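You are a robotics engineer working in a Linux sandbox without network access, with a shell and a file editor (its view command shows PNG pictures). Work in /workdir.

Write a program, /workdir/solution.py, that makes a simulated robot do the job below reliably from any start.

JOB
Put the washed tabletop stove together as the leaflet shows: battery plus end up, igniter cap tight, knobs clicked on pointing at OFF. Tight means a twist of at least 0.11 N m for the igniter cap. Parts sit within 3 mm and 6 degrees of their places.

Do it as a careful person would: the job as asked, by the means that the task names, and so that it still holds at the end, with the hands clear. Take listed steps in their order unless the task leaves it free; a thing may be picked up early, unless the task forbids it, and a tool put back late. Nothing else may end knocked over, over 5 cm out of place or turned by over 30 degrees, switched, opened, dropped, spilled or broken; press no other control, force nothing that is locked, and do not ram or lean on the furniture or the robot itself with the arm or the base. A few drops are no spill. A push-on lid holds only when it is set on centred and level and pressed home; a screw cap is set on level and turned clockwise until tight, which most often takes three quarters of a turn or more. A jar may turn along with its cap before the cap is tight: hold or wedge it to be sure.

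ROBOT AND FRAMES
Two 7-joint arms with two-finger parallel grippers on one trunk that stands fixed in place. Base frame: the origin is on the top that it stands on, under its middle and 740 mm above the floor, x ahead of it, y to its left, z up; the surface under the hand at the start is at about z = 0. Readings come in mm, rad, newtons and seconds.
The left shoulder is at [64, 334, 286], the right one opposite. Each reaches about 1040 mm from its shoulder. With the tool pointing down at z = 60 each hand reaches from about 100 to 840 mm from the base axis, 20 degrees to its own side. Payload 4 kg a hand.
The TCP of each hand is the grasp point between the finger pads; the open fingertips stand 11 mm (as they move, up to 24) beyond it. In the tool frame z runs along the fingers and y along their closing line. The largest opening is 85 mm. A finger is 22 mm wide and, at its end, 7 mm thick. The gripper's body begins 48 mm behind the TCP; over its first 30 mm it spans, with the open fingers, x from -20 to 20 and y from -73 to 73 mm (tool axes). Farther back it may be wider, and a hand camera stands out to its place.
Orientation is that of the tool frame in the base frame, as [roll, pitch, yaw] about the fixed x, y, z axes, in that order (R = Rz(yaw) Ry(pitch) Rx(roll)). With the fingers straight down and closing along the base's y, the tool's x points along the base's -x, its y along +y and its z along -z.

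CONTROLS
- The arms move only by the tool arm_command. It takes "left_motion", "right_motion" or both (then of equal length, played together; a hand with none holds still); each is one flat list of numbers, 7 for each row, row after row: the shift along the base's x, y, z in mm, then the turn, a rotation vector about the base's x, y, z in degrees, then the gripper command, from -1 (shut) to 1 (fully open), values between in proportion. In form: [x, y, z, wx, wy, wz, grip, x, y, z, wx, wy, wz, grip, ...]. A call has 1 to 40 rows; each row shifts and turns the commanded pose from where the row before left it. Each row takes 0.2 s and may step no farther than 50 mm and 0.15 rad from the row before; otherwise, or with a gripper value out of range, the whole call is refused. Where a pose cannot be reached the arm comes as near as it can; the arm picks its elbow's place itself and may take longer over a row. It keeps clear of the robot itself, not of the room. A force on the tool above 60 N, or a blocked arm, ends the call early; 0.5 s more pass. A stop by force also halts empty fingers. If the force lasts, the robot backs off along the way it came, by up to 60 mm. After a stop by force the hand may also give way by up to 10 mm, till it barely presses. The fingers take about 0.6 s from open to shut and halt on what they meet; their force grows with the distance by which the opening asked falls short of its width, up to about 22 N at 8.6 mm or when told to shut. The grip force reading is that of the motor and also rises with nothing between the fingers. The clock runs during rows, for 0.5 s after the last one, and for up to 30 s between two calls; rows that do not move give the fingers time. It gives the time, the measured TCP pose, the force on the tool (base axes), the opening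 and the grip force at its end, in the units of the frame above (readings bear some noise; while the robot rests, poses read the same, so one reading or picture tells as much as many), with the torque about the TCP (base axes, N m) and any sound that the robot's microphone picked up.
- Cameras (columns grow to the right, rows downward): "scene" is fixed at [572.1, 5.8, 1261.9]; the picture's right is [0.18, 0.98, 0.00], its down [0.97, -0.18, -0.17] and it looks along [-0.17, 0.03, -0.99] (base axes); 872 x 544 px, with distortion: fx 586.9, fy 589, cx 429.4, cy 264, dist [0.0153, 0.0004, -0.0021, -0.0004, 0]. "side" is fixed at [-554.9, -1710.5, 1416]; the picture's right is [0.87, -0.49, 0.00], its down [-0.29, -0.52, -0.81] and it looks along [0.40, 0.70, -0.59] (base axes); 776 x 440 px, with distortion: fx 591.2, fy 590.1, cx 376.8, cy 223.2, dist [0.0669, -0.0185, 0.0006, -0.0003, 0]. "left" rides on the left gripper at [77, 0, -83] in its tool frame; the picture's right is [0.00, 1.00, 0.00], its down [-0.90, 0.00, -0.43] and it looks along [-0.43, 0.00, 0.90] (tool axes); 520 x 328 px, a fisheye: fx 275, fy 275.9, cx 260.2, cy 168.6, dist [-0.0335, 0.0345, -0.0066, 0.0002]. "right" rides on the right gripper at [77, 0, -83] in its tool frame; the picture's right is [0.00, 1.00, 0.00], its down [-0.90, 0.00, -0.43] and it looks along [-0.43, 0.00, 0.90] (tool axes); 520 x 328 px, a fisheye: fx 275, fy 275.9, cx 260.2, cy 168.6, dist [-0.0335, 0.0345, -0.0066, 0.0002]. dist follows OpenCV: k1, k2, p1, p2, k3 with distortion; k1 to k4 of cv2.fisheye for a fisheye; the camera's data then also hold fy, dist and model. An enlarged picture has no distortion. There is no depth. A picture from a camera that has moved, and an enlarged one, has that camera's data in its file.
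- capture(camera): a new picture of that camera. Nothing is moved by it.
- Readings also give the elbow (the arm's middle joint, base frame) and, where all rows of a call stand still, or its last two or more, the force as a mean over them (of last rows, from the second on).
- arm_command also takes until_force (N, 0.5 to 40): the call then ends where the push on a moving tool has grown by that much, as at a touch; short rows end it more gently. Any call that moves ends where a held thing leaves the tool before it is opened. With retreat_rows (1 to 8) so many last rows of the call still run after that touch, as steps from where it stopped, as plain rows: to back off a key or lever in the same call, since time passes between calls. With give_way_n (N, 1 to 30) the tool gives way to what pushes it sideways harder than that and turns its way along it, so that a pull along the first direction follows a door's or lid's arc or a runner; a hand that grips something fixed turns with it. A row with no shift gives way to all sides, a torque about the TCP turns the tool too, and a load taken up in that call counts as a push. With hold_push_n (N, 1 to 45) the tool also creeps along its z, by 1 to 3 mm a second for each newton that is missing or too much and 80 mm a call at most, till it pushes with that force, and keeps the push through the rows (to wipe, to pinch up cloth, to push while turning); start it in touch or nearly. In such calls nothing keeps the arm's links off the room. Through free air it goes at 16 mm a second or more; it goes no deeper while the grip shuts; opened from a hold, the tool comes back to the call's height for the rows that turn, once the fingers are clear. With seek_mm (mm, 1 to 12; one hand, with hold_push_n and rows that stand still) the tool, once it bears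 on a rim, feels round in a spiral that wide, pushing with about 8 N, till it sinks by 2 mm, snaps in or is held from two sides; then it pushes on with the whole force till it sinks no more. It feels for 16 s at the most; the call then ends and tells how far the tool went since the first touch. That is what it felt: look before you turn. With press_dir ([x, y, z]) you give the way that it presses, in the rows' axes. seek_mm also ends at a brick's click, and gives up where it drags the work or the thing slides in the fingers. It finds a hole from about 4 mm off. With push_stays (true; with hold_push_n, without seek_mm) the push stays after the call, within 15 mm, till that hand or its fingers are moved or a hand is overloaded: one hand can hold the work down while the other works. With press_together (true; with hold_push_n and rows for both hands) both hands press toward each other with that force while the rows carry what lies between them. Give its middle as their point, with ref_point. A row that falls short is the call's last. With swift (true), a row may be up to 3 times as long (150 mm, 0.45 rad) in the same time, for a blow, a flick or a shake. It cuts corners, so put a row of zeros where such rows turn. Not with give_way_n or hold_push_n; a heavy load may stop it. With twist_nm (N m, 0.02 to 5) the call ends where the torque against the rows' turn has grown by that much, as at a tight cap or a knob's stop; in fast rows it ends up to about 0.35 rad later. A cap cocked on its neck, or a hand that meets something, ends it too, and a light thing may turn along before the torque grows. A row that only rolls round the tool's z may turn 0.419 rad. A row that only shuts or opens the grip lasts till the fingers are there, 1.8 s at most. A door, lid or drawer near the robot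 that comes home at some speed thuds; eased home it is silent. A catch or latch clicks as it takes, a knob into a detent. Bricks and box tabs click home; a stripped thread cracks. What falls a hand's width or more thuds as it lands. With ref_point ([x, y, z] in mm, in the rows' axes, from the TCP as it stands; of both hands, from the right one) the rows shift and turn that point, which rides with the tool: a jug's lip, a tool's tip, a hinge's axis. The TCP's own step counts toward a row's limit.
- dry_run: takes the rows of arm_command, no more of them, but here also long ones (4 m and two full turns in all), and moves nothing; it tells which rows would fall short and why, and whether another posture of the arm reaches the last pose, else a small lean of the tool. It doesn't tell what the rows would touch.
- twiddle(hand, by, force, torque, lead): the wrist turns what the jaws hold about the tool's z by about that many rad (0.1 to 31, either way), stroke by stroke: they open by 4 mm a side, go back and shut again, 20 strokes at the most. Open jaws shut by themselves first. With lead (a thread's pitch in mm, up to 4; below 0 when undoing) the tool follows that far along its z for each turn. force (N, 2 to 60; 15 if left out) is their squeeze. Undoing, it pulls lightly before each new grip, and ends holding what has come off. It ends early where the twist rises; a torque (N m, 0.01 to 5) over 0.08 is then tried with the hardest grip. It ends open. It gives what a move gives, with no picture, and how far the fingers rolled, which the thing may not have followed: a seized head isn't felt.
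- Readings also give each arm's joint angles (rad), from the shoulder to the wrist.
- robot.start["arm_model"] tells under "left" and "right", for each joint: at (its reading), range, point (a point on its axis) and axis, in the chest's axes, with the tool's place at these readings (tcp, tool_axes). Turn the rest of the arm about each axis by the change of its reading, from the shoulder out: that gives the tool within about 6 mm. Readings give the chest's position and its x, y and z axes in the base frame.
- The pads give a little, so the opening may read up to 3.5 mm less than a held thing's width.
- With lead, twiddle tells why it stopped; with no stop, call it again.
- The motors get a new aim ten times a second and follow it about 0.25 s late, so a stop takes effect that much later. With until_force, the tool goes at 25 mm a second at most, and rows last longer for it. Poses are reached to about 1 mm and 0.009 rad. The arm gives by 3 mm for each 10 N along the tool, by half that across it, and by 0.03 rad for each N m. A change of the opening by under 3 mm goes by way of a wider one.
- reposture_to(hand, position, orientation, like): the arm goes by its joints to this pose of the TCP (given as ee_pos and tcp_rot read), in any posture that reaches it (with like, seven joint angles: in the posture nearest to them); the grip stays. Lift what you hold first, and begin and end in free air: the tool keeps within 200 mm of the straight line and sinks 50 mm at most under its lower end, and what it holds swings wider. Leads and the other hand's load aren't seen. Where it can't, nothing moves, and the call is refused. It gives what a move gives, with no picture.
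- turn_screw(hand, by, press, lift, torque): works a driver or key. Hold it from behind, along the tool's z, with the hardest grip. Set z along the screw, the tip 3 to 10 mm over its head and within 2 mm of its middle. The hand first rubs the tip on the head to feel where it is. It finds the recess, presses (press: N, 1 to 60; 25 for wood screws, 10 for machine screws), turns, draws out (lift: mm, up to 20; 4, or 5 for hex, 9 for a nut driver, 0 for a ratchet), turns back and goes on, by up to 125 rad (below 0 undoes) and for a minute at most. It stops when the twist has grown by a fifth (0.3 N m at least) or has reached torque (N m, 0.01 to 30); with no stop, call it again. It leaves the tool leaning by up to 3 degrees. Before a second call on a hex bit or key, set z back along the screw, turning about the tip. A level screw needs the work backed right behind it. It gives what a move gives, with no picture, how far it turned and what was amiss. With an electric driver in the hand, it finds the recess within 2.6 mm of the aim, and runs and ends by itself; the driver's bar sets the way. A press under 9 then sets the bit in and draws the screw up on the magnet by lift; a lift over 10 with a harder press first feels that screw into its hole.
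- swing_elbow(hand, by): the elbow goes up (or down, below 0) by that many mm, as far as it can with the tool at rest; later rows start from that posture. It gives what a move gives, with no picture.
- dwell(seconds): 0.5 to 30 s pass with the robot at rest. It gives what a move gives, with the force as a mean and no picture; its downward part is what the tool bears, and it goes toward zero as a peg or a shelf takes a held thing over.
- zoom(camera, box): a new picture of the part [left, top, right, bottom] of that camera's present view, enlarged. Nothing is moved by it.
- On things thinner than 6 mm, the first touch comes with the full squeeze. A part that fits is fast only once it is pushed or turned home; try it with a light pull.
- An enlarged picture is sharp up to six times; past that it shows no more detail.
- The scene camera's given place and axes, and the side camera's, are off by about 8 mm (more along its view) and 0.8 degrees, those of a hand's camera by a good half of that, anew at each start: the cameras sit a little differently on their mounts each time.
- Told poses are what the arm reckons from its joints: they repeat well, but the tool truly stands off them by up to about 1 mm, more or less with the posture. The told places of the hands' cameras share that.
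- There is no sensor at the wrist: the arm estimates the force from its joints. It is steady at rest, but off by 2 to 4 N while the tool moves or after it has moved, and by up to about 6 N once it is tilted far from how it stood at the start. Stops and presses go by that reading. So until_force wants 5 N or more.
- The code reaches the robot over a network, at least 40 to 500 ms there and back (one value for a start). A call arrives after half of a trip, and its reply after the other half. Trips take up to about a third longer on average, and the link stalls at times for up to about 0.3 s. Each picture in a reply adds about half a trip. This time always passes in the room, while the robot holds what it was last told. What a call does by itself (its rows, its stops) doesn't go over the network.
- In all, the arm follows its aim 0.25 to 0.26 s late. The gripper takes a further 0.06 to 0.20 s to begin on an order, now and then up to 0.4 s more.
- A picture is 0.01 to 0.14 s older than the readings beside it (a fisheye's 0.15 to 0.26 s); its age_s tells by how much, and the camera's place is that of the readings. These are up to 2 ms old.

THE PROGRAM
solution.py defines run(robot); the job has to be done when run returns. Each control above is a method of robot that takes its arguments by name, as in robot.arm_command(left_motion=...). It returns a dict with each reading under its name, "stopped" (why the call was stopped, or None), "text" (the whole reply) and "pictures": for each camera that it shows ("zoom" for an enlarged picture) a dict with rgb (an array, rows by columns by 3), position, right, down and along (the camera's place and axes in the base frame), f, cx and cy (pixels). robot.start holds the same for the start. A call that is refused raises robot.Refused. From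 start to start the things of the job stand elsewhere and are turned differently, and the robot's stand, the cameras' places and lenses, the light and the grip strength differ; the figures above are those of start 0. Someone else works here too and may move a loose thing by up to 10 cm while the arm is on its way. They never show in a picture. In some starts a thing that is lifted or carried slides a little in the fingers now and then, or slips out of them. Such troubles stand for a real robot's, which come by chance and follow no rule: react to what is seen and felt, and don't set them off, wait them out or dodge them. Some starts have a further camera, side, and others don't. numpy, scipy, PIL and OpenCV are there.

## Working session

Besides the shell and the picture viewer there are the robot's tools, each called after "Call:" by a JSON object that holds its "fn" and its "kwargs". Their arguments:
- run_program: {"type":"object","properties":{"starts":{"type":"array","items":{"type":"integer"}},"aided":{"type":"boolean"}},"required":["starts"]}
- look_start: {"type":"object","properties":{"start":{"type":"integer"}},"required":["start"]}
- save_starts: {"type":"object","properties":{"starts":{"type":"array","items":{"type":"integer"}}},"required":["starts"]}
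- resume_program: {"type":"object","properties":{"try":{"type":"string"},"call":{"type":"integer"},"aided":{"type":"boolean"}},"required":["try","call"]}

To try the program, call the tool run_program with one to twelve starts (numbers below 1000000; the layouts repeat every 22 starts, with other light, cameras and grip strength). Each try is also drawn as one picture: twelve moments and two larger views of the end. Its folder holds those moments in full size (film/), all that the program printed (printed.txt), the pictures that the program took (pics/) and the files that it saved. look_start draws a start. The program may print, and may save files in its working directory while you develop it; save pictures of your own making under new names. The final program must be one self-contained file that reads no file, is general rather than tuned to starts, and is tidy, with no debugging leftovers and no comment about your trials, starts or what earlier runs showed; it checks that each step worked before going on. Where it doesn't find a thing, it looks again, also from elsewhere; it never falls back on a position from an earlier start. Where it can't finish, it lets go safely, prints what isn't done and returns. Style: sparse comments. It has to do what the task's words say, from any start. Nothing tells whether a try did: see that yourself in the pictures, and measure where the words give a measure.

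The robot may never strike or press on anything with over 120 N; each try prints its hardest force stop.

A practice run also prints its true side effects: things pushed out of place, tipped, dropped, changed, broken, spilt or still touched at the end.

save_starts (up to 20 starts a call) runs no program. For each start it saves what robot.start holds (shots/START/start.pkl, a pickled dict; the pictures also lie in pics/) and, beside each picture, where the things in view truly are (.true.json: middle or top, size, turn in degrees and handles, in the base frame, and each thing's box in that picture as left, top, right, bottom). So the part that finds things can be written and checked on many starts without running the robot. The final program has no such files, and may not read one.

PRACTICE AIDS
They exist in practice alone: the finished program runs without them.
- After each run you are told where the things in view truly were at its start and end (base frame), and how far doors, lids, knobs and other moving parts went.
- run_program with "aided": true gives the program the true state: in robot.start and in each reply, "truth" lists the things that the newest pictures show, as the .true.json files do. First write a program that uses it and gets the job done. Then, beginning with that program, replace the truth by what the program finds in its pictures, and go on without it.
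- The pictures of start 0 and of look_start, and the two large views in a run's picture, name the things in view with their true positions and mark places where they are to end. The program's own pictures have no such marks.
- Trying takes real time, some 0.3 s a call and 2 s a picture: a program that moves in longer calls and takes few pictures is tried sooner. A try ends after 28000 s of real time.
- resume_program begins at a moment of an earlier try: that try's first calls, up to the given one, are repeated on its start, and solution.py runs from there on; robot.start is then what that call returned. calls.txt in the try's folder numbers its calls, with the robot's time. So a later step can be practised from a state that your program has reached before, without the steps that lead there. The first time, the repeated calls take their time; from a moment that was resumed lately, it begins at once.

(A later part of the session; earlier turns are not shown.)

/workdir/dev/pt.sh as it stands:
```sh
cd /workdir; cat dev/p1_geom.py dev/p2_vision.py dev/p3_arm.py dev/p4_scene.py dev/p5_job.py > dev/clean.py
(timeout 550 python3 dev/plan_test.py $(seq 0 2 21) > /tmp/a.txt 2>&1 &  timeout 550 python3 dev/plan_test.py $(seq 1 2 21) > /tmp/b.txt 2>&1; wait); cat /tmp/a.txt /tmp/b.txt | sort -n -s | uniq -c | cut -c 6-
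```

```bash
cd /workdir; head -c 28000 dev/p5_job.py
```

```text
# ---------------------------------------------------------------- the job

Part = namedtuple('Part', 'width spare tip period entry')
Grasp = namedtuple('Grasp', 'tool opening cost')
Plan = namedtuple('Plan', 'cost arm part grasp goal aside', defaults=[()])
Hold = namedtuple('Hold', 'arm part grip')

# Width between the pads, spare opening, height of the fingertips, turn that changes nothing, way down onto the seat.
PARTS = {
    'drip pan': Part(5, 12, 6, 0, 26), 'burner head': Part(52, 12, 7, 360, 20), 'flame ring': Part(50, 12, 2.5, 0, 7),
    'burner cap': Part(52, 12, 3, 0, 8), 'pan support': Part(6, 14, 48, 90, 48), 'wok ring': Part(9, 14, 5, 90, 10),
    'battery': Part(14, 16, 36, 0, 38), 'igniter cap': Part(32, 12, 11, 0, 18), 'bezel': Part(46, 12, 2, 0, 20),
    'knob': Part(9, 14, 15, 360, 12),
}
STEPS = [(kind, shift(*spot, z)) for kind, spots, z in (
    ('drip pan', BURNERS[::-1], DECK), ('burner head', BURNERS, 73), ('flame ring', BURNERS, 93),
    ('burner cap', BURNERS, 100), ('pan support', BURNERS[::-1], DECK), ('wok ring', BURNERS[:1], 120),
    ('battery', [TUBE], 52), ('igniter cap', [TUBE], 79.4), ('bezel', STEMS, DECK), ('knob', STEMS, 77.5),
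) for spot in spots]
HOVER = 65
THREAD_PITCH, THREAD_LENGTH, TIGHT = 2, 6, 0.11


def grip_frames(kind):
    """Where on an upright part the fingers can close; x points to the camera's side."""
    if kind == 'drip pan':
        return [turn('z', a) @ shift(60) @ turn('z', side) for a in range(0, 360, 20) for side in (90, -90)]
    if kind == 'wok ring':
        return [turn('z', a + b) @ shift(56) @ turn('z', side) for a in AXES for b in (-22, 22) for side in (90, -90)]
    if kind == 'pan support':
        return [turn('z', a) @ shift(43) @ turn('z', side) for a in DIAGONALS for side in (0, 180)]
    if kind == 'knob':
        return [turn('z', a) for a in (90, -90)]
    return [turn('z', a) for a in range(0, 360, 15) if kind != 'burner head' or abs(wrap(a, 180)) > 35]


def grasps(part):
    """Tool poses in the part's frame. The hand may lean about its closing line."""
    rule, lying = PARTS[part.kind], abs(part.pose[2, 2]) < 0.5
    if lying:
        x, y, _ = carried(part.pose, [0, 0, 0.7 * part.shape.height])
        low = max(1.5, part.middle()[2] - 6)
        frames = [inv(part.pose) @ shift(x, y, low) @ turn('z', bearing(part.pose[:3, 2]) + a) for a in (0, 180)]
    else:
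        flip = shift(z=part.shape.height) @ DOWN if part.pose[2, 2] < 0 else shift()
        frames = [flip @ frame @ shift(z=rule.tip) for frame in grip_frames(part.kind)]
    leans = (0, 12, -12, 22, -22, 32, -32, 42, -42) if part.pose[2, 2] > 0.5 else (0, 45, -45, 55, -35, 62)
    options = []
    for lean, spare in product(leans, (rule.spare, 5)):
        corner = -8 * np.clip(lean / 35, -1, 1)
        hand = (shift(z=3 + (8 - abs(corner)) * np.sin(np.radians(abs(lean)))) @ turn('y', -lean) @ DOWN
                @ shift(-corner, 0, 3 - tip_length(rule.width)))
        cost = abs(lean) / 35 + (rule.spare - spare) / 16
        options += [Grasp(frame @ hand, rule.width + spare, cost) for frame in frames]
    return options


def alike(pose, period):
    return [pose @ turn('z', a) for a in range(0, 360, period or 15)]


def nearest_alike(pose, period, reference):
    angle = step_between(shift(), inv(pose) @ reference)[5]
    return pose @ turn('z', angle - wrap(angle, period) if period else angle)


class Job(Workplace):
    def __init__(self, robot):
        super().__init__(robot)
        self.plan, self.held, self.source, self.failed = None, None, None, []

    def effort(self, arm, tool, opening, part):
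        """How awkward it is to have the hand there and to leave upwards; infinite where it cannot be."""
        strain = max(arm.strain(tool), arm.strain(shift(z=0.7 * HOVER) @ tool))
        if strain > 1:
            return np.inf
        q, balls = arm.posture(tool), carried(tool, hand_balls(opening))
        body = np.vstack([balls[balls[:, 3] > 14] + [0, 0, z, 2] for z in (0, 30, 60)])
        gap = min(self.room.gap(np.vstack([balls, body]), [part]), (body[:, 2] - body[:, 3]).min())
        if min(gap, (balls[:, 2] - balls[:, 3]).min() + 0.5) < 0:
            return np.inf
        leeway = self.room.gap(np.vstack([arm.link_balls(q), body]), among=self.room.tall_things(arm)) - 8
        if leeway < 0:
            return np.inf
        return (strain ** 2 + 1.5 * ramp(gap, 6, 0) ** 2 + ramp(leeway, 30, 0) ** 2 + 0.04 * abs(q[6])
                + 0.8 * ramp(-arm.side * tool[1, 3], 60, 360))

    def plans(self, part, goals, upright=False):
        """Ways to bring the part to one of the goals (pose, cost), the easiest first."""
        known, plans = {}, []

        def effort(arm, tool, opening):
            key = arm, opening, np.round(tool + 0.0013, 2).tobytes()
            if key not in known:
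                known[key] = self.effort(arm, tool, opening, part)
            return known[key]

        for arm, grasp in product(self.calibrated, sorted(grasps(part), key=lambda g: g.cost)):
            if len(plans) > 12 and grasp.cost > min(plan.cost for plan in plans) + 0.3:
                continue
            cost = grasp.cost + effort(arm, part.pose @ grasp.tool, grasp.opening) + 0.3 * sum(
                old.arm is arm and norm(step_between(old.grasp.tool, grasp.tool)) < 25 for old in self.failed)
            if cost < np.inf:
                release = PARTS[part.kind].width + 6
                ends = [(extra + effort(arm, goal @ grasp.tool, release), goal) for goal, extra in goals
                        if tilt_of(goal @ grasp.tool) > (175 if upright else 133)]
                plans += [Plan(cost + extra, arm, part, grasp, goal)
                          for extra, goal in sorted(ends, key=lambda end: end[0])[:2] if extra < np.inf]
        return sorted(plans, key=lambda plan: plan.cost)

    def rehearsed(self, plans):
        """The first plan with free ways to the part and on to its goal, and room for the other arm."""
        for plan in plans[:40]:
            arm, part, rule = plan.arm, plan.part, PARTS[plan.part.kind]
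            start, end = part.pose @ plan.grasp.tool, plan.goal @ plan.grasp.tool
            balls = np.vstack([hand_balls(rule.width), load_balls(part.shape, inv(plan.grasp.tool))])
            carry = plan_route(self.room, arm, arm.posture(start), start, shift(z=rule.entry + 15) @ end, balls, [part])
            fetch = carry and self.route(arm, self.raised(arm, start, HOVER))
            aside = fetch and self.parking(
                self.other(arm), np.vstack([fetch.swept, carry.swept, arm.balls(arm.posture(end))]))
            if aside is not None:
                return plan._replace(aside=aside)
        return None

    def seat_plans(self, part, seat):
        goals = [(goal, 0) for goal in alike(self.stove.pose @ seat, PARTS[part.kind].period)]
        if part.kind == 'battery':
            goals = [(shift(z=z) @ goal, z / 30) for goal, _ in goals for z in (6, 13, 20)]
        if part.kind == 'igniter cap':
            goals = [(shift(z=THREAD_LENGTH) @ goal, 0) for goal, _ in goals]
        return self.plans(part, goals, upright=part.kind in ('knob', 'igniter cap'))

    def free_spots(self, part):
        """Roomy places on the table, within the area where the parts were found."""
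        room = np.min([t.distance(CELLS + [0, 0, z]) for z in (0, 60, 150) for t in
                       (self.room.mast, self.room.pillars, *self.room.things)], 0) - part.shape.reach
        inside = np.array([cv2.pointPolygonTest(self.area, (x, y), True) for x, y, _ in CELLS])
        reach = np.min([abs(norm(CELLS[:, :2] - arm.shoulder[:2], axis=1) - 420) for arm in self.calibrated], 0)
        cost = ramp(room, 50, 15) + reach / 150 + abs(CELLS[:, 1]) / 400
        spots = []
        for i in np.argsort(cost):
            if room[i] > 15 and inside[i] > 10 and all(norm(CELLS[i, :2] - spot[:2, 3]) > 80 for spot in spots):
                spots.append(shift(*CELLS[i, :2]))
        return spots[:6]

    def relay_plan(self, part, seat=None):
        """A way to set the part down where it can be taken again for its seat."""
        for spot in self.free_spots(part):
            goals = [(goal, 0) for goal in alike(spot, 30)]
            if part.pose[2, 2] < -0.5:
                goals = [(rolled, 0) for goal, _ in goals for rolled in alike(goal @ lying(part.kind), 30)]
            elif seat is not None:
                turns = goals if PARTS[part.kind].period == 360 else goals[:1]
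                onward = [self.seat_plans(Thing(part.kind, goal), seat)[:1] for goal, _ in turns]
                goals = [(goal, plans[0].cost) for (goal, _), plans in zip(goals, onward * 12) if plans]
            plan = self.rehearsed(self.plans(part, goals))
            if plan:
                return plan
        return None

    def next_move(self, kind, seat):
        """A plan and whether it ends on the seat; if not, it shifts the part or a neighbour that is in the way."""
        parts = [t for t in self.loose() if t.kind == kind]
        parts = [t for t in parts if t.astray] or parts
        plans = sorted((plan for part in parts for plan in self.seat_plans(part, seat)), key=lambda plan: plan.cost)
        plan = self.rehearsed(plans)
        if plan:
            return plan, True
        for part in parts:
            neighbours = sorted((t for t in self.loose() if t is not part), key=lambda t: t.distance(part.middle()))
            for other in [part] + [t for t in neighbours[:2] if t.distance(part.middle()) < part.shape.reach + 40]:
                plan = self.relay_plan(other, seat if other is part else None)
                if plan:
                    return plan, False
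        for part in parts:
            self.confirm(part, self.calibrated)
        raise Trouble(f'no hand can get at the {kind}')

    def look_over(self, part, arms):
        """A close view of the part from a new side."""
        above = shift(*part.middle()) @ shift(z=part.shape.height / 2 + HOVER + 15)
        options = [(arm, above @ turn('z', heading_of(arm.tool) + angle) @ shift(aside) @ DOWN)
                   for arm, angle, aside in product(arms, (-80, 80, -45, 45, -125, 125), (0, -40, 40))]
        efforts = [self.effort(arm, tool, round(arm.width), part) + apart(tool, above) / 200 for arm, tool in options]
        if min(efforts) == np.inf:
            raise Trouble(f'no hand can get over the {part.kind}')
        arm, tool = options[np.argmin(efforts)]
        self.travel(arm, tool)
        return self.cameras[arm].look(surroundings(part, 28))

    def confirm(self, part, arms):
        """Takes a second look at the part, and strikes it off if it isn't there."""
        with suppress(Trouble):
            if self.spot_again(self.look_over(part, arms), part, 22):
                return True
        self.disprove(part)
        return False

    def near(self, part, distance):
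        return [t for t in self.room.things if t is not part and t.kind != 'leaflet'
                and t.distance(part.middle()) < part.shape.reach + distance]

    def spot_again(self, view, thing, reach):
        """Updates the thing's pose from a close view; False if it isn't there."""
        others, period = self.near(thing, 150), PARTS[thing.kind].period if thing.kind in PARTS else 0
        if thing.astray:
            middles = [thing.middle() + [0, 0, z] for z in range(-24, 17, 8) if thing.middle()[2] + z > 0]
            found = find_astray(view, thing.kind, middles, reach, 3, others)
        else:
            found = self.find_loose(view, thing.kind, thing.middle(), reach, others=others)
        if not found or found[0].score < (0.32 if thing.shape.radius > 50 else 0.42):
            return False
        best, unturned = found[0], Thing(thing.kind, nearest_alike(found[0].pose, 0, thing.pose))
        if period and abs(wrap(yaw_of(best.pose) - yaw_of(thing.pose), period)) > 15:
            fit([view], [unturned], ON_LEVEL, 2.5, others)
            best = unturned if appraise(view, unturned, others) > best.score - 0.015 else best
        thing.pose, thing.score = nearest_alike(best.pose, period, thing.pose), max(thing.score, found[0].score)
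        return True

    def raised(self, arm, tool, height):
        """The tool pose as far up, to that height, as the arm has reach and room."""
        poses = [shift(z=z) @ tool for z in np.linspace(0, height, 8)]
        gaps = [self.room.gap(arm.balls(arm.posture(pose)), among=self.room.tall_things(arm)) for pose in poses]
        free = np.minimum.accumulate(gaps) > min(gaps[0], 6) - 2
        return next((pose for pose, ok in zip(poses[::-1], free[::-1]) if ok and arm.strain(pose) < 1.1), tool)

    def pick(self, plan):
        """Takes the part up; False if it lies so differently that a new plan is needed."""
        arm, part, grasp = plan.arm, plan.part, plan.grasp
        rule, expected = PARTS[part.kind], part.pose
        self.follow(self.other(arm), plan.aside)
        arm.width = grasp.opening
        self.travel(arm, self.raised(arm, part.pose @ grasp.tool, HOVER))
        view = self.cameras[arm].look(surroundings(part, 28))
        if not self.spot_again(view, part, 22):
            if self.confirm(part, [arm]):
                return False
            raise Trouble(f'the {part.kind} is no longer where it was')
        for other in self.near(part, 35):
            if other.kind != 'stove' and not other.fitted and view.inside(other.middle()):
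                self.spot_again(view, other, 6)
        tool = part.pose @ grasp.tool
        if abs(step_between(expected, part.pose)).max() > 12 or self.effort(arm, tool, grasp.opening, part) == np.inf:
            return False
        arm.move(shift(z=arm.tool[2, 3] - tool[2, 3] - 3) @ tool, mm=20, rest=1)
        arm.descend(tool, max(12, part.shape.height - rule.tip + 8), 0)
        if arm.tool[2, 3] > tool[2, 3] + 2.5:
            raise Trouble(f'the fingers met something at the {part.kind}')
        arm.grip(0)
        if not max(0.9, rule.width - 6) < arm.opening < rule.width + 3.5:
            arm.grip(grasp.opening)
            raise Trouble(f'the fingers missed the {part.kind}')
        self.held, self.source = Hold(arm, part, inv(arm.tool) @ part.pose), part.pose
        if not part.astray:
            arm.glide(shift(z=24) @ arm.tool, mm=12)
        elif arm.glide(shift(z=rule.entry + 8) @ arm.tool, mm=5, until_force=10):
            self.let_go()
            raise Trouble(f'the {part.kind} does not come free')
        self.check_hold()
        return True

    def check_hold(self):
        arm, part, grip = self.held
        part.pose = arm.tool @ grip
        if arm.opening < max(0.9, PARTS[part.kind].width - 12):
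            self.held, self.dropped = None, part.kind
            raise Trouble(f'the {part.kind} slipped out of the fingers')

    def sight_load(self, view):
        """Measures how the part lies in the fingers. It may have slid, most likely the way that gravity pulled it."""
        arm, part, grip = self.held
        part.pose, up = arm.tool @ grip, (grip @ inv(self.source))[:3, 2]
        pads = arm.tool @ shift(z=tip_length(arm.opening) - 6) @ turn('y', bearing(-up[[2, 0]]))
        edges = moved_edges(inv(part.pose), view.seen_edges([part], []))
        guesses = [(part.pose, (0.7, 0.5, 0.4, 0.5, 0.6, 3))]
        for across, pitches, count in (([0], [0], 1), (np.arange(-12, 12.1, 1.5), range(-24, 25, 3), 3)):
            slid = [pads @ shift(x, 0, z) @ turn('y', pitch) @ inv(pads) @ part.pose
                    for x, z, pitch in product(across, np.arange(-4.5, 14, 1.5), pitches)]
            slid = best_poses(view, slid, edges[::len(edges) // 120 + 1], blur=0.7) if len(edges) else []
            guesses += [(pose, (0.6 * count, 0.5, 1.5, 1, 0.7 * count, 3)) for pose in slid[:4 * count:4]]
        options = []
        for pose, spread in guesses:
            option = Thing(part.kind, pose)
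            fit([view], [option], spread, 2.5, frame=pads)
            option.score = appraise(view, option, paint_weight=0.3)
            slide = step_between(shift(), inv(pads) @ option.pose @ inv(part.pose) @ pads)
            x, _, z, _, pitch, _ = np.maximum(abs(slide) - 0.5, 0)
            options.append((option.score - min(0.3, 0.05 * x + 0.018 * z ** 0.5 + 0.055 * pitch ** 0.5), option))
        best = max(options, key=lambda pair: pair[0])[1]
        if best.score < 0.35:
            raise Trouble(f'the {part.kind} does not lie in the fingers as it should')
        part.pose = best.pose
        self.held = Hold(arm, part, inv(arm.tool) @ part.pose)

    def sight_stove(self, view, part):
        """The stove's pose as this view has it, which cancels the arm's own small error there."""
        group = [Thing(t.kind, t.pose) for t in (self.stove, *(t for t in self.room.things if t.fitted))]
        edges, brass = view.seen_edges(group, [part]), BRASS[view.in_sight(BRASS, [part, *group])]
        if len(edges) > 20:
            shifts = [shift(x, y) for x, y in product(np.arange(-4, 4.1, 0.5), repeat=2)]
            best = best_poses(view, shifts, edges, [('brass', brass)] * (len(brass) > 12))[0]
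            group = [Thing(t.kind, best @ t.pose) for t in group]
            fit([view], group, (1, 1, 0.3, 0.01, 0.01, 0.01), 1, [part])
        return group[0].pose

    def lower(self, tool, entry):
        """Lowers the held part till it bears; gives how far the hand stays above the tool pose."""
        arm = self.held.arm
        above = np.clip(arm.tool[2, 3] - tool[2, 3], entry + 5, entry + 14)
        arm.move(shift(z=above) @ tool, shift(z=entry + 4) @ tool, mm=12, rest=2)
        self.check_hold()
        arm.descend(tool, *([22] if entry > 40 else []), -2)
        self.check_hold()
        return arm.tool[2, 3] - tool[2, 3]

    def set_down(self, goal, insist=False):
        arm, part, grip = self.held
        self.travel(arm, self.raised(arm, shift(z=25) @ goal @ inv(grip), HOVER - 25), part)
        self.check_hold()
        with suppress(Trouble):
            self.sight_load(self.cameras[arm].look(surroundings(part, 15)))
        tool = goal @ inv(self.held.grip)
        if self.lower(tool, max(20, arm.tool[2, 3] - tool[2, 3] - 4)) > 8 and not insist:
            raise Trouble(f'something lies where the {part.kind} was to be set down')
        self.let_go()
        part.pose, part.astray = goal, False

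    def viewpoint(self, goal):
        """A tool pose over the seat, drawn back if it can be so that a small part doesn't hide its seat."""
        arm, part, grip = self.held
        over = self.raised(arm, shift(z=PARTS[part.kind].entry + 8) @ goal @ inv(grip), 17)
        for distance in (30, 20, 10) if part.shape.radius < 30 else ():
            tool = shift(*carried(turn('z', heading_of(over)), [-distance, 0, 0])) @ over
            route = (arm.strain(tool) < 1.1 and self.room.gap(carried(tool, self.riders(arm, part)), [part]) > 8
                     and self.route(arm, tool, part))
            if route and self.parking(self.other(arm), route.swept) is not None:
                return tool
        return over

    def set_on_seat(self, goal):
        arm, part, _ = self.held
        rule = PARTS[part.kind]
        allowed = 6 if part.kind == 'knob' else 2
        for feeling in (0, 3, 4):
            self.travel(arm, self.viewpoint(goal), part)
            self.check_hold()
            view = self.cameras[arm].look(np.vstack([surroundings(part, 12), surroundings(Thing(part.kind, goal), 22)]))
            self.sight_load(view)
            seen = self.sight_stove(view, part) @ inv(self.stove.pose) @ goal
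            tool = nearest_alike(seen, rule.period, part.pose) @ inv(self.held.grip)
            if self.lower(tool, rule.entry) > allowed and feeling:
                arm.rows([np.zeros(6)] * 3, hold_push_n=9, seek_mm=feeling, press_dir=[0, 0, -1])
                self.check_hold()
            if arm.tool[2, 3] - tool[2, 3] < allowed:
                return
            arm.glide(shift(z=rule.entry + 8) @ tool, mm=8)
            self.check_hold()
        raise Trouble(f'the {part.kind} does not go down onto its seat')

    def let_go(self):
        arm, part, grip = self.held
        part.pose, part.astray, self.held = arm.tool @ grip, True, None
        arm.grip(max(arm.opening, PARTS[part.kind].width + 7))
        arm.glide(shift(z=15) @ arm.tool, self.raised(arm, arm.tool, HOVER), mm=25, rest=2)

    def click_on(self, arm):
        """Pushes the knob home till it is heard to snap on, or holds against a light pull."""
        for force in (10, 16, 24):
            heard = arm.readings['heard']
            arm.glide(shift(z=-force * 1.5) @ arm.tool, mm=2, until_force=force)
            if 'snap' in f"{heard} {arm.readings['heard']}":
                return
            home = arm.tool
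            arm.glide(shift(z=3) @ home, rest=2)
            if arm.tool[2, 3] < home[2, 3] + 1.2:
                return
        raise Trouble('the knob does not click on')

    def twist_borne(self, arm):
        """The twist that the cap stands while the pads slide round it, against the reading with open fingers."""
        def twist(degrees):
            arm.roll(degrees)
            return arm.reading('wrist_torque')[2]

        free = [twist(2) for _ in range(6)]
        arm.grip(0)
        borne = [twist(4) for _ in range(9)]
        arm.grip(arm.opening + 12)
        return np.mean(borne[2:]) - np.mean(free)

    def screw_on(self, arm):
        start, last_joint, travel = arm.tool, min(arm.joints[6], 1.9), 0
        for _ in range(5):
            stopped = arm.call('twiddle', hand=arm.name, by=22, force=15, torque=0.2, lead=THREAD_PITCH)
            arm.width = arm.opening
            travel += THREAD_PITCH * arm.readings['fingers rolled'] / (2 * np.pi)
            if stopped and travel > 0.75 * THREAD_LENGTH:
                arm.roll(np.degrees(last_joint - arm.joints[6]))
                arm.glide(pose_of(start[:3, 3] - [0, 0, THREAD_LENGTH], arm.tool[:3, :3]))
                if self.twist_borne(arm) > 1.4 * TIGHT:
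                    return
            if travel > 1.6 * THREAD_LENGTH:
                break
        arm.call('twiddle', hand=arm.name, by=-25, force=20, lead=-THREAD_PITCH)
        arm.grip(0)
        raise Trouble('the igniter cap does not screw down tight')

    def is_seated(self, view, part, seat):
        home = nearest_alike(self.sight_stove(view, part) @ seat, PARTS[part.kind].period, part.pose)
        others, options = self.near(part, 60), [Thing(part.kind, home), Thing(part.kind, part.pose)]
        for option in options:
            fit([view], [option], (1, 1, 1, 1.5, 1.5, 5), 2, others)
            option.score = appraise(view, option, others, paint_weight=0.3)
        best = options[options[1].score > options[0].score + 0.05]
        part.pose = best.pose
        off = step_between(home, best.pose)
        return best.score > 0.4 and norm(off[:3]) < 2.2 and norm(off[3:5]) < 3.5 and (
            abs(off[5]) < 4.5 or not PARTS[part.kind].period)

    def attempt(self, kind, seat):
        """Makes one move towards seating a part of that kind; tells whether one is seated."""
        self.plan, final = self.next_move(kind, seat)
        arm, part = self.plan.arm, self.plan.part
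        if not self.pick(self.plan):
            self.failed.append(self.plan)
            return False
        if not final:
            self.set_down(self.plan.goal)
            return False
        self.set_on_seat(self.plan.goal)
        fasten = {'knob': self.click_on, 'igniter cap': self.screw_on}.get(kind)
        if fasten:
            fasten(arm)
        self.let_go()
        if (self.is_seated(self.cameras[arm].look(surroundings(part, 25)), part, seat)
                or self.is_seated(self.look_over(part, [arm]), part, seat) or fasten):
            part.pose = nearest_alike(self.stove.pose @ seat, PARTS[kind].period, part.pose)
            part.fitted, part.score, self.dropped = True, 9, self.dropped if kind in self.missing(0.7) else None
        return part.fitted

    def recover(self):
        """Brings the hand clear and empty, and looks afresh at what lies under it."""
        arm, part = self.plan.arm, self.plan.part
        if self.held:
            with suppress(Trouble):
                self.check_hold()
        if self.held:
            arm.glide(self.raised(arm, arm.tool, 30), mm=8, until_force=12)
            spot = self.free_spots(part)[0] @ turn('z', yaw_of(part.pose)) if part.astray else self.source
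            self.set_down(spot, insist=True)
        arm.glide(self.raised(arm, arm.tool, max(20, 200 - arm.tool[2, 3])), mm=25)
        arm.width = 85
        arm.rows([np.zeros(6)] * 4)
        if part in self.room.things:
            self.room.things.remove(part)
        view = self.cameras[arm].zoom((0, 0), self.cameras[arm].size)
        self.doubt(t for t in self.loose() if apart(t.pose, arm.tool) < 170 and view.inside(t.middle())
                   and appraise(view, t, self.near(t, 150)) < 0.4)
        self.take_in(view, 0.6)

    def fit_part(self, kind, seat):
        self.failed, upset = [], False
        for _ in range(9):
            try:
                if upset:
                    self.failed.append(self.plan)
                    self.recover()
                self.plan, upset = None, False
                self.unseen[:] = True
                if not self.survey(lambda: kind not in self.missing()):
                    break
                if self.attempt(kind, seat):
                    return
            except (Trouble, self.robot.Refused) as trouble:
                print(f'Trying again: {trouble}.')
                upset = bool(self.plan)
        raise Trouble(f'a {kind} is not to be seen' if kind in self.missing() else f'the {kind} could not be fitted')

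    def withdraw(self):
        if self.held:
            arm = self.held.arm
            arm.glide(shift(z=25 - arm.tool[2, 3]) @ arm.tool, mm=5, until_force=6)
            self.let_go()
        for arm in self.arms:
            arm.glide(self.raised(arm, arm.tool, max(0, 260 - arm.tool[2, 3])), mm=25)

    def work(self):
        steps = list(STEPS)
        try:
            self.find_everything()
            while steps:
                self.fit_part(*steps[0])
                steps.pop(0)
        except (Trouble, self.robot.Refused) as trouble:
            print(f'Giving up: {trouble}. Not fitted: {", ".join(kind for kind, _ in steps)}.')
        self.withdraw()


def run(robot):
    Job(robot).work()
```

```bash
cd /workdir; tail -c +28001 dev/p5_job.py; cat dev/harness.py
```

```text
# ================================================================ DEV HARNESS
import pickle, time, traceback, base64, re
np.set_printoptions(precision=1, suppress=True, linewidth=200)
NAMES = {'tabletop stove': 'stove', 'knob bezel': 'bezel', 'stove knob': 'knob'}
LOG = []; OFFLINE = False
def log(*a, show=False):
    line = '%3d %5.0f ' % (TAP.n, TAP.t) + ' '.join(str(x) for x in a)
    LOG.append(line)
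    if show or OFFLINE: print(line)
def desc(t): return '%s %s y%.1f t%.1f s%.2f' % (t.kind, t.pose[:3, 3].round(1), yaw_of(t.pose), tilt_of(t.pose), t.score)
class Tap:
    def __init__(s, robot):
        s.r, s.start, s.Refused = robot, robot.start, robot.Refused
        s.tape, s.cases, s.states, s.n, s.npic, s.t, s.truth = [], [], {}, 0, 0, 0, []
    def __getattr__(s, name):
        def f(**k):
            try: rep = getattr(s.r, name)(**k)
            except s.r.Refused as e:
                s.n += 1; s.tape.append((name, k, str(e))); log('REFUSED', name, e, show=True); raise
            s.n += 1
            light = dict(rep)
            light['pictures'] = {c: {a: b for a, b in p.items() if a != 'rgb'} for c, p in (rep.get('pictures') or {}).items()}
            s.tape.append((name, k, light))
            if name in ('zoom', 'capture'):
                s.npic += 1; s.truth = rep.get('truth') or []
            elif 'time_s' in rep:
                s.t = rep['time_s']
                h = k.get('hand') or ('left' if 'left_motion' in k else 'right')
                extra = [l for l in rep['text'].split('\n') if not re.match(r'(time_s|left_|right_|chest|truth|\w+ joints allow)', l) and l.strip()]
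                opts = {a: b for a, b in k.items() if 'motion' not in a and a not in ('hand', 'position', 'orientation', 'like')}
                log('   ', name if name != 'arm_command' else '%dr' % (len(k[h + '_motion']) // 7), h[0].upper(), opts or '', np.array(rep[h + '_ee_pos']),
                    'F', np.array(rep[h + '_contact_force']), 'Tz %.2f' % rep[h + '_wrist_torque'][2], 'op', rep[h + '_opening'],
                    ('STOP ' + rep['stopped'][:60]) if rep['stopped'] else '', ' | '.join(l for l in extra if not l.startswith('stopped'))[:400])
            return rep
        return f
    def save(s):
        if OFFLINE: return
        start = dict(s.start); start['pictures'] = {c: dict(p, rgb=p['rgb'].shape) for c, p in start.get('pictures', {}).items()}
        pickle.dump(dict(start=start, tape=s.tape, cases=s.cases, states=s.states), open('tape.pkl', 'wb'))
        open('log.txt', 'w').write('\n'.join(LOG) + '\n')
def true_of(t):
    c = [x for x in TAP.truth if NAMES.get(x['name'], x['name']) == t.kind and 'centre' in x]
    if not c: return ''
    x = min(c, key=lambda x: norm(np.array(x['centre']) - t.middle()))
    d = t.middle() - x['centre']
    return ' TRUE d%s y%s t%s z%s' % (d.round(1), x.get('yaw'), x.get('tilt'), x.get('foot_top_z')) if norm(d) < 45 else ''
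_view_init = View.__init__
def _vi(s, camera, picture, holder, fingers=(), balls=()):
    _view_init(s, camera, picture, holder, fingers, balls); s.index = TAP.npic - 1
    s.opening = camera.arm.opening if camera.arm else None
View.__init__ = _vi
def dump_things(job): return [(t.kind, t.pose.copy(), t.score, t.fitted) for t in job.room.things]
def state_of(job):
    return dict(things=dump_things(job), mounts={c.name: (c.mount, c.table_tone, c.f, c.centre, c.size) for c in (job.scene, *job.cameras.values())},
                calibrated=[a.name for a in job.calibrated], corner=job.room.corner, edge=job.room.right_edge, area=job.area, widths=[a.width for a in job.arms])
def restore(job, st):
    job.room.things[:] = []
    for k, p, sc, f in st['things']:
        t = Thing(k, p); t.score, t.fitted = sc, f; job.room.things.append(t)
    for c in (job.scene, *job.cameras.values()): c.mount, c.table_tone, c.f, c.centre, c.size = st['mounts'][c.name]
    job.calibrated = [a for a in job.arms if a.name in st['calibrated']]; job.room.corner = st['corner']; job.room.right_edge = st.get('edge', -500); job.area = st['area']
    job.stove = job.room.of_kind('stove')[0]
    for c in (job.scene, *job.cameras.values()): c.table_share = .33
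    for a, w in zip(job.arms, st['widths']): a.width = w
def traced(name, say):
    if not hasattr(Job, name): return
    old = getattr(Job, name)
    def f(job, *a, **k):
        views = [v for v in a if isinstance(v, View)]
        npic = TAP.npic
        case = dict(fn=name, n=TAP.n, state=state_of(job), readings={x: y for x, y in job.readings.items() if x not in ('pictures', 'text', 'truth')},
                    things=[job.room.things.index(t) for t in a if isinstance(t, Thing) and t in job.room.things],
                    args=[x for x in a if isinstance(x, (int, float, np.ndarray))],
                    held=job.held and (job.held[0].name, job.room.things.index(job.held[1]), job.held[2]))
        res = 'RAISED'
        try:
            res = old(job, *a, **k); return res
        finally:
            if views or (name in ('is_seated',) and TAP.npic > npic):
                case.update(pic=views[0].index if views else npic, truth=TAP.truth); TAP.cases.append(case)
            try: log(name, say(job, res, *a), ('#%d' % views[0].index) if views else '')
            except Exception as e: log(name, 'log failed', repr(e))
    setattr(Job, name, f)
def cal(job, arm): return step_between(shift(77, 0, -83) @ turn('y', -25.45) @ turn('z', 90), job.cameras[arm].mount).round(2).tolist()
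traced('take_in', lambda j, r, v, *a: '%s missing %s' % (v.camera.name, j.missing(0.7)))
traced('find_leaflet', lambda j, r: [desc(t) for t in j.room.of_kind('leaflet')])
traced('calibrate', lambda j, r, arm: '%s ok=%s %s %s%s' % (arm.name, arm in j.calibrated, cal(j, arm), desc(j.stove), true_of(j.stove)))
traced('find_everything', lambda j, r: 'corner %s missing %s\n      ' % (j.room.corner, j.missing()) + '\n      '.join(desc(t) for t in j.room.things))
traced('next_move', lambda j, r, *a: '== %s %s cost %.2f lean %.0f open %d final %s goal %s' % (r[0].arm.name, desc(r[0].part), r[0].cost, 180 - tilt_of(r[0].part.pose @ r[0].grasp.tool), r[0].grasp.opening, r[1], r[0].goal[:3, 3]))
traced('spot_again', lambda j, r, v, t, *a: '%s %s sc %.2f%s' % (r, desc(t), appraise(v, t, j.near(t, 150)), true_of(t)))
traced('sight_load', lambda j, r, v, *a: '%s %s sc %.2f t%.1f slid %s%s' % (r or '', j.held[1].kind, appraise(v, j.held[1]), tilt_of(j.held[1].pose), step_between(inv(j.plan.grasp.tool), j.held[2]), true_of(j.held[1])))
traced('sight_stove', lambda j, r, v, *a: step_between(j.stove.pose, r).round(2).tolist())
traced('lower', lambda j, r, *a: r)
traced('is_seated', lambda j, r, v, t, seat, *a: '%s %s sc %.2f off %s%s' % (r, t.kind, appraise(v, t, j.near(t, 60)), step_between(nearest_alike(j.stove.pose @ seat, PARTS[t.kind].period, t.pose), t.pose), true_of(t)))
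traced('twist_borne', lambda j, r, *a: r)
_attempt = Job.attempt
def _att(job, *a):
    TAP.states[TAP.n] = state_of(job); log('STATE', a[0])
    try: return _attempt(job, *a)
    except Trouble as e:
        log('TROUBLE', e); raise
    finally: TAP.save()
Job.attempt = _att
_run = run
RESUME = None
def experiment(job): job.work()
def run(robot):
    global TAP
    TAP = Tap(robot); t0 = time.process_time()
    try:
        if RESUME:
            st = pickle.loads(base64.b64decode(RESUME))
            TAP.start = dict(TAP.dwell(seconds=0.5))
            TAP.start['pictures'] = {c: dict(f=1, cx=1, cy=1, rgb=np.zeros((2, 2, 3)), right=[1, 0, 0], down=[0, 1, 0], along=[0, 0, 1], position=[0, 0, 0]) for c in ('scene', 'left', 'right')}
            Job.find_everything = lambda job: restore(job, st)
        experiment(Job(TAP))
    except Exception:
        log(traceback.format_exc()[-900:], show=True)
    log('END cpu %.0f pics %d' % (time.process_time() - t0, TAP.npic), show=True)
    TAP.save()
```

```bash
cd /workdir; cat dev/plan_test.py; cat dev/resume.py; cat dev/x.py | head -40; bash dev/pt.sh
```

```text
import sys,time,numpy as np
sys.path.insert(0,'/workdir/dev')
from mock import *
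m=load('/workdir/dev/clean.py');np.set_printoptions(precision=2,suppress=True,linewidth=170)
N={'tabletop stove':'stove','knob bezel':'bezel','stove knob':'knob'}
import os
EX=pickle.load(open('/workdir/dev/layouts.pkl','rb')) if os.path.exists('/workdir/dev/layouts.pkl') else {}
class V:
    def inside(s,p): return False
m.Camera.look=lambda s,p:V()
class J(m.Job):
    def find_everything(s):
        if s.n in EX: s.room.things=[m.Thing(k,p) for k,p in EX[s.n]]
        else:
          for t in s.robot.start['truth']:
            P=m.shift(*t['centre'][:2])@m.turn('z',t['yaw'])
            if t['tilt']: P=P@m.turn('z',-90)@m.shift(-25,0,7)@m.turn('y',90)
            s.room.things.append(m.Thing(N.get(t['name'],t['name']),P))
          st=s.room.of_kind('stove')[0];back=m.carried(st.pose,st.shape.marks[:,:3])[:,0].max()
          s.room.things.append(m.Thing('leaflet',m.shift(max(back+25,520),st.pose[1,3])@m.turn('y',-60)))
        for t in s.room.things: t.score=1
        s.stove=s.room.of_kind('stove')[0];s.room.place_walls(25);s.calibrated=s.arms;s.untangle()
        s.area=m.cv2.convexHull(np.float32([t.middle()[:2] for t in s.room.things if t.kind!='leaflet']))
    def missing(s,trust=0): return []
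    def spot_again(s,*a): return True
    def sight_load(s,v): pass
    def sight_stove(s,v,p): return s.stove.pose
    def is_seated(s,*a): return True
    def click_on(s,*a): pass
    def screw_on(s,*a): pass
    def check_all(s): pass
    def pick(s,plan):
        s.robot.hold=m.PARTS[plan.part.kind].width
        T=plan.part.pose@plan.grasp.tool;lean=180-m.tilt_of(T)
        s.log.append('%s%s:%s%.1f%s%s'%('' if plan.goal[2,3]>20 else '**',plan.part.kind.split()[-1][:3],plan.arm.name[0].upper(),plan.cost,'/%d'%round(lean) if lean>1 else '','n' if plan.grasp.opening-s.robot.hold<8 else ''))
        return super().pick(plan)
for n in (map(int,sys.argv[1:]) if sys.argv[1:] else range(22)):
    r=Mock(m,n);j=J(r);j.n=n;j.log=[];t0=time.time();j.held=None;j.find_everything()
    try:
        for kind,seat in m.STEPS:
            if not [t for t in j.room.of_kind(kind) if not t.fitted]: continue
            for _ in range(4):
                if j.attempt(kind,seat): break
            else: j.log.append('FAIL')
    except m.Trouble as e: j.log.append('TROUBLE %s'%e)
    print(n,'t=%d cpu=%d repos=%d arms=%d'%(r.rd['time_s'],time.time()-t0,r.repos,r.least),' '.join(l for l in j.log if len(l)>8 or l[5:]>'0.4'),flush=True)
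    if r.least<8: print(n,r.where)
# resume.py run call [x.py]  -> solution.py with the state embedded
import sys,pickle,base64,glob,subprocess
d=pickle.load(open(sorted(glob.glob(f'/workdir/runs/{sys.argv[1]}') or glob.glob(f'/workdir/runs/{sys.argv[1]}*'))[-1]+'/tape.pkl','rb'));n=int(sys.argv[2])
st=d['states'].get(n) or max([c for c in d['cases'] if c['n']<=n],key=lambda c:c['n'])['state']
print('states at',list(d['states']))
open('/workdir/dev/res.py','w').write('\nRESUME=%r\n'%base64.b64encode(pickle.dumps(st)))
subprocess.run(['bash','/workdir/dev/build.sh','dev/harness.py','dev/res.py',*sys.argv[3:]])
def experiment(job):
    job.find_everything(); arm = job.arms[1]; arm.width = 0
    def show(s): print(s, arm.joints.round(2).tolist(), arm.posture(arm.tool).round(2).tolist(), arm.tool[:3,3], job.readings['time_s'])
    show('start'); t0 = arm.tool
    for dz in (0, 60, 120):
        arm.glide(shift(z=dz) @ t0)
        try:
            job.robot.r.reposture_to(hand='right', position=(arm.tool[:3, 3]).tolist(), orientation=Rotation.from_matrix(arm.tool[:3, :3]).as_euler('xyz').tolist(), like=(arm.joints * arm.signs).tolist()); print(dz, 'same ok')
        except job.robot.Refused as e: print(dz, 'same', e)
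    arm.glide(t0); show('back')
    print(arm.call('swing_elbow', hand='right', by=200), [l for l in job.readings['text'].split('\n') if not re.match('left|right|chest|time|truth', l)]); show('swung')
    try: arm.reposture(arm.tool); show('repostured')
    except job.robot.Refused as e: print(e)
 1 0 t=394 cpu=20 repos=1 arms=42 hea:L1.0/12 rin:R0.3/12 sup:L0.5/12 rin:R0.5 bat:R0.5 bez:R0.9 bez:R1.3/32 **kno:R1.5/32 kno:R0.6
 1 1 t=395 cpu=19 repos=1 arms=44 hea:L0.9/12 hea:R0.8/12 rin:L0.6/12 rin:L1.2/22 bat:R0.7 bez:L1.3/12 bez:L0.8 **kno:R1.3/12 kno:R1.0
 1 2 t=368 cpu=18 repos=1 arms=51 pan:L0.9/22 hea:R0.4/12 rin:R1.3/42 cap:R0.6 cap:R0.7/12 sup:L0.7/22 bez:R0.9/12 bez:R1.3/32 kno:R0.5
 1 3 t=362 cpu=19 repos=2 arms=35 rin:L0.8/12 bat:R0.7 bez:R1.4 bez:R1.5/32 kno:R2.5
 1 4 t=401 cpu=20 repos=0 arms=52 pan:L0.4/12 hea:R0.4/12 rin:R0.4/12 rin:R1.0/32 cap:R0.4/12 cap:R0.7/22 sup:L0.7 bat:R2.5/45 bez:R1.1/12 bez:R1.0/22 **kno:R1.2 kno:L0.8
 1 5 t=401 cpu=19 repos=1 arms=66 pan:L0.3/12 hea:R1.2/42 rin:L0.6 rin:R1.2/32 cap:R0.6 cap:R0.4/12 sup:L0.4/12 bat:R0.6/12 bez:R0.6 bez:R0.8/12 **kno:R1.9/22 kno:L0.6
 1 6 t=391 cpu=17 repos=0 arms=43 hea:L0.4/12 hea:L1.1/22 bat:R0.7 bez:L1.3/12 bez:R1.8/32 **kno:R1.8/12 kno:R1.4
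 1 7 t=346 cpu=22 repos=0 arms=37 pan:L0.4/12 hea:L1.1/22 hea:L1.5/12 rin:L0.5/12 rin:R0.7/12 cap:L0.7/12 cap:R0.4/12 sup:L0.4/12 rin:R0.6 bat:R1.0/12 bez:L1.9/32 bez:R0.7/12 TROUBLE no hand can get at the knob
 1 8 t=376 cpu=19 repos=1 arms=33 hea:L1.0/12 rin:L0.7 sup:L0.6/12 bat:L0.7/12 bez:L1.1/12 bez:R1.5/32 kno:R1.1
 1 9 t=384 cpu=21 repos=1 arms=39 pan:L0.4/12 hea:L0.5 rin:L0.5 rin:R0.8/22 cap:R0.6 sup:L0.5/12 rin:R0.5 bat:R0.5 bez:R1.3/12 bez:R1.6/42 **kno:R1.1/12 kno:R0.7
 1 10 t=424 cpu=21 repos=0 arms=33 hea:R1.4/12 **hea:L2.6/42n sup:L0.5/12 bat:R1.3/22 bez:R1.2 bez:R1.6/32 **kno:L2.6 kno:R2.1
 1 11 t=368 cpu=18 repos=0 arms=52 pan:L0.5/12 hea:L0.9/12 hea:R0.9/32 rin:R0.5 rin:R0.7/22 cap:R0.6/12 cap:R0.4/12 sup:L0.6/22 bat:R0.6/12 bez:R0.6 bez:R1.3/32 **kno:R0.6/12
 1 12 t=340 cpu=21 repos=0 arms=26 hea:L0.6 hea:R1.4/42 rin:L0.5/12 rin:R1.7/42 cap:L0.4/12 bat:R0.7 bez:R1.8/12 bez:R0.5 TROUBLE no hand can get at the knob
 1 13 t=382 cpu=17 repos=2 arms=49 rin:R0.9/12 bat:R0.7 bez:L1.0/12 bez:R0.5 kno:R1.6
 1 14 t=405 cpu=20 repos=0 arms=34 hea:L0.9/22 hea:R0.7/12 rin:R0.5/12 sup:L0.4/12 bat:R2.5/45 bez:R1.0 bez:L1.0 **kno:R3.8/32 kno:R2.8
 1 15 t=394 cpu=20 repos=2 arms=39 bat:R0.7 bez:R1.2 bez:R1.1/12 **kno:R3.0/32 kno:R2.0
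 1 16 t=415 cpu=20 repos=2 arms=48 rin:R1.2/32 bat:R0.7 bez:R1.1 bez:L1.0/12 **kno:R2.0/22 kno:R0.9
 1 17 t=355 cpu=17 repos=1 arms=30 hea:L0.7/22 rin:L0.5 cap:L0.5 bat:R0.7 bez:R1.2 bez:R1.4/32 kno:R2.5
 1 18 t=375 cpu=23 repos=2 arms=17 pan:R0.6 hea:R0.4/12 hea:R0.9/32 rin:R0.3/12 rin:R0.6/12 cap:R0.4/12 bat:R0.7/12 bez:R1.1/22
 1 19 t=380 cpu=20 repos=1 arms=56 pan:L0.6/12 hea:L0.6 hea:L0.7/22 rin:L0.5 rin:R0.5 bat:R0.6 bez:R1.2/12 bez:R1.4/32 **kno:R2.3/32 kno:R0.6
 1 20 t=383 cpu=17 repos=1 arms=42 hea:R0.8 rin:L0.6 bat:R0.9 bez:L1.4/12 bez:R2.3/42 kno:R1.6
 1 21 t=387 cpu=20 repos=0 arms=36 pan:L0.3/12 hea:R1.3/42 rin:L0.7/22 rin:R1.0/32 sup:L0.4/12 rin:R0.5 bat:R0.6 bez:R0.8 bez:R1.0/22 **kno:R0.9/12 kno:R0.5
```

```bash
cd /workdir; ls /tmp/dev_bak3 | head -50; for f in p1_geom p2_vision p3_arm p4_scene p5_job; do diff /tmp/dev_bak3/$f.py dev/$f.py; done | head -150; ls runs
```

```text
bt.py
build.sh
clean.py
crop.py
d1.py
d2.py
e1.py
e2.py
e3.py
ed.py
fe.py
harness.py
kin0.py
l.sh
lib0.py
m1.py
m2.py
m3.py
m4.py
m5.py
meas.py
mock.py
mont.py
ov.py
p1.pkl
p1_geom.py
p2_vision.py
p3_arm.py
p4_scene.py
p5_job.py
plan_test.py
pt.sh
res.py
resume.py
sl.py
sl2.py
sl3.py
ss.py
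st.py
t1.py
t2.py
t3.py
t4.py
tr.py
vt.py
x.py
148c148
<         self.score, self.view, self.fitted = 0.0, None, False
---
>         self.score, self.view, self.fitted, self.astray = 0.0, None, False, False
136a137,143
>     def descend(self, goal, *heights):
>         """Goes down over the goal till it touches; each stage first takes out the drift of the one before."""
>         for z in heights:
>             above = self.tool[2, 3] - goal[2, 3] - 3
>             if above > z and self.glide(shift(z=above) @ goal, shift(z=z) @ goal, mm=4.5, until_force=8):
>                 return
> 
166c173,174
<             [(0, side * z / 4, 0, 60, 225 + z, 325 + z) for z in range(0, 400, 50)])) for side in (-1, 1)}
---
>             [(0, 0, 0, 84, 225, 370)] + [(0, side * z / 4, 0, 60, 225 + z, 325 + z) for z in range(100, 400, 50)]))
>             for side in (-1, 1)}
7d6
< LYING = shift(-25, 0, 7) @ turn('y', 90)
10a10,13
> def lying(kind):
>     return shift(-SHAPES[kind].height / 2, 0, SHAPES[kind].radius) @ turn('y', 90)
> 
> 
12,15c15,30
<     """Groups of poses in which the part may rest on the table; only the battery has more than one."""
<     if kind != 'battery':
<         return [[spot]]
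<     return [[spot], [spot @ shift(z=50) @ DOWN], [spot @ turn('z', a) @ LYING for a in range(0, 360, 24)]]
---
>     """Groups of poses in which the part may rest on the table."""
>     groups = [[spot], [spot @ shift(z=50) @ DOWN]] if kind == 'battery' else [[spot]]
>     if kind in ('battery', 'igniter cap'):
>         groups.append([spot @ turn('z', a) @ lying(kind) for a in range(0, 360, 24)])
>     return groups
> 
> 
> def find_astray(view, kind, middles, reach, count=1, others=(), plausible=bool):
>     """Looks for a part that has come to rest on something else, so that it lies high or askew."""
>     tilts = [(0, 360), (15, 45), (30, 30)] + [(75, 24), (90, 24), (105, 24)] * (kind in ('battery', 'igniter cap'))
>     poses = [shift(*middle) @ turn('z', a) @ turn('y', tilt) @ shift(z=-SHAPES[kind].height / 2)
>              for middle in middles for tilt, step in tilts for a in range(0, 360, step)]
>     found = find(view, kind, poses, reach, count, others, (5, 5, 5, 8, 8, 10), plausible)
>     for thing in found:
>         thing.astray = True
>     return found
28a44,45
>     if a.astray or b.astray:
>         return 'stove' not in (a.kind, b.kind) and norm((a.middle() - b.middle())[:2]) < (25 if a.kind == b.kind else 6)
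46c63
<         self.stove, self.area, self.calibrated, self.disproved = None, None, [], []
---
>         self.stove, self.area, self.dropped, self.calibrated, self.disproved = None, None, None, [], []
140a158,159
>             if kind == self.dropped and view.camera is self.scene:
>                 found += self.find_dropped(view, middle, reach)
147a167,183
>     def find_dropped(self, view, middle, reach):
>         """Sightings from afar, each moved down its line of sight till it rests on something."""
>         def plausible(guess):
>             sight = np.array([view.onto_level(guess.middle(), z) for z in range(0, 160, 10)])
>             return (any(t.distance(sight).min() < guess.shape.reach for t in self.room.things if t.kind != 'leaflet')
>                     and all(norm(sight - t.middle(), axis=1).min() > 9 for t in self.room.of_kind(self.dropped)))
> 
>         found = find_astray(view, self.dropped, [view.onto_level(middle, z) for z in (30, 95)], reach, 3, (), plausible)
>         for thing in found:
>             for z in range(200, 0, -3):
>                 thing.pose = shift(*(view.onto_level(thing.middle(), z) - thing.middle())) @ thing.pose
>                 rims = carried(thing.pose, thing.shape.rims[:, :3])
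>                 if min(rims[:, 2].min(), *(t.distance(rims).min() for t in self.room.things)) < 0:
>                     break
>             thing.score *= 0.85
>         return found
> 
239,240c275,276
<         free = np.all([t.distance(CELLS) > 15 for t in (self.room.mast, self.room.pillars, *self.room.things)], 0)
<         return free * (0.1 + ramp(nearest, 380, 180))
---
>         taken = [self.room.mast, self.room.pillars] + ([] if self.dropped else self.room.things)
>         return np.all([t.distance(CELLS) > 15 for t in taken], 0) * (0.1 + ramp(nearest, 380, 180))
82c82
<         if gap < 0:
---
>         if min(gap, (balls[:, 2] - balls[:, 3]).min() + 0.5) < 0:
153c153
<                 goals = [(rolled, 0) for goal, _ in goals for rolled in alike(goal @ LYING, 30)]
---
>                 goals = [(rolled, 0) for goal, _ in goals for rolled in alike(goal @ lying(part.kind), 30)]
166c166
<         parts = [t for t in parts if t.middle()[2] > DECK] or parts
---
>         parts = [t for t in parts if t.astray] or parts
208,209c208,210
<         if thing.middle()[2] > DECK:
<             found = find(view, thing.kind, [thing.pose], reach, 1, others, (3, 3, 3, 4, 4, 10))
---
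>         if thing.astray:
>             middles = [thing.middle() + [0, 0, z] for z in range(-24, 17, 8) if thing.middle()[2] + z > 0]
>             found = find_astray(view, thing.kind, middles, reach, 3, others)
222c223,227
<         return next((shift(z=z) @ tool for z in np.linspace(height, 0, 8) if arm.strain(shift(z=z) @ tool) < 1.1), tool)
---
>         """The tool pose as far up, to that height, as the arm has reach and room."""
>         poses = [shift(z=z) @ tool for z in np.linspace(0, height, 8)]
>         gaps = [self.room.gap(arm.balls(arm.posture(pose)), among=self.room.tall_things(arm)) for pose in poses]
>         free = np.minimum.accumulate(gaps) > min(gaps[0], 6) - 2
>         return next((pose for pose, ok in zip(poses[::-1], free[::-1]) if ok and arm.strain(pose) < 1.1), tool)
243c248
<         arm.glide(tool, mm=5, until_force=8)
---
>         arm.descend(tool, max(12, part.shape.height - rule.tip + 8), 0)
251c256
<         if part.middle()[2] < DECK:
---
>         if not part.astray:
255c260
<             raise Trouble(f'the {part.kind} does not come off the stove')
---
>             raise Trouble(f'the {part.kind} does not come free')
263c268
<             self.held = None
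---
>             self.held, self.dropped = None, part.kind
306c311,312
<         arm.move(shift(z=entry + 4) @ tool, mm=12, rest=2)
---
>         above = np.clip(arm.tool[2, 3] - tool[2, 3], entry + 5, entry + 14)
>         arm.move(shift(z=above) @ tool, shift(z=entry + 4) @ tool, mm=12, rest=2)
308c314
<         arm.glide(shift(z=entry + 1) @ tool, shift(z=-2) @ tool, mm=4.5, until_force=8)
---
>         arm.descend(tool, *([22] if entry > 40 else []), -2)
322c328
<         part.pose = goal
---
>         part.pose, part.astray = goal, False
358c364
<         part.pose, self.held = arm.tool @ grip, None
---
>         part.pose, part.astray, self.held = arm.tool @ grip, True, None
434c440
<             part.fitted, part.score = True, 9
---
>             part.fitted, part.score, self.dropped = True, 9, self.dropped if kind in self.missing(0.7) else None
445c451
<             spot = self.source if self.source[2, 3] < 60 else self.free_spots(part)[0] @ turn('z', yaw_of(part.pose))
---
>             spot = self.free_spots(part)[0] @ turn('z', yaw_of(part.pose)) if part.astray else self.source
002_start1
004_start0
005_start0
006_start0
007_start14
007_start2
007_start4
008_start0
009_start0
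009_start13
009_start4
010_start0
011_start0
012_start0
013_start0
013_start10
013_start4
014_start0
014_start2
014_start4
014_start7
015_start1
015_start10
015_start2
015_start3
015_start5
015_start6
015_start8
015_start9
016_start10
017_start10
017_start11
017_start12
017_start13
017_start14
017_start15
017_start5
017_start8
018_start16
018_start17
018_start18
018_start19
018_start20
018_start21
018_start32
018_start36
```

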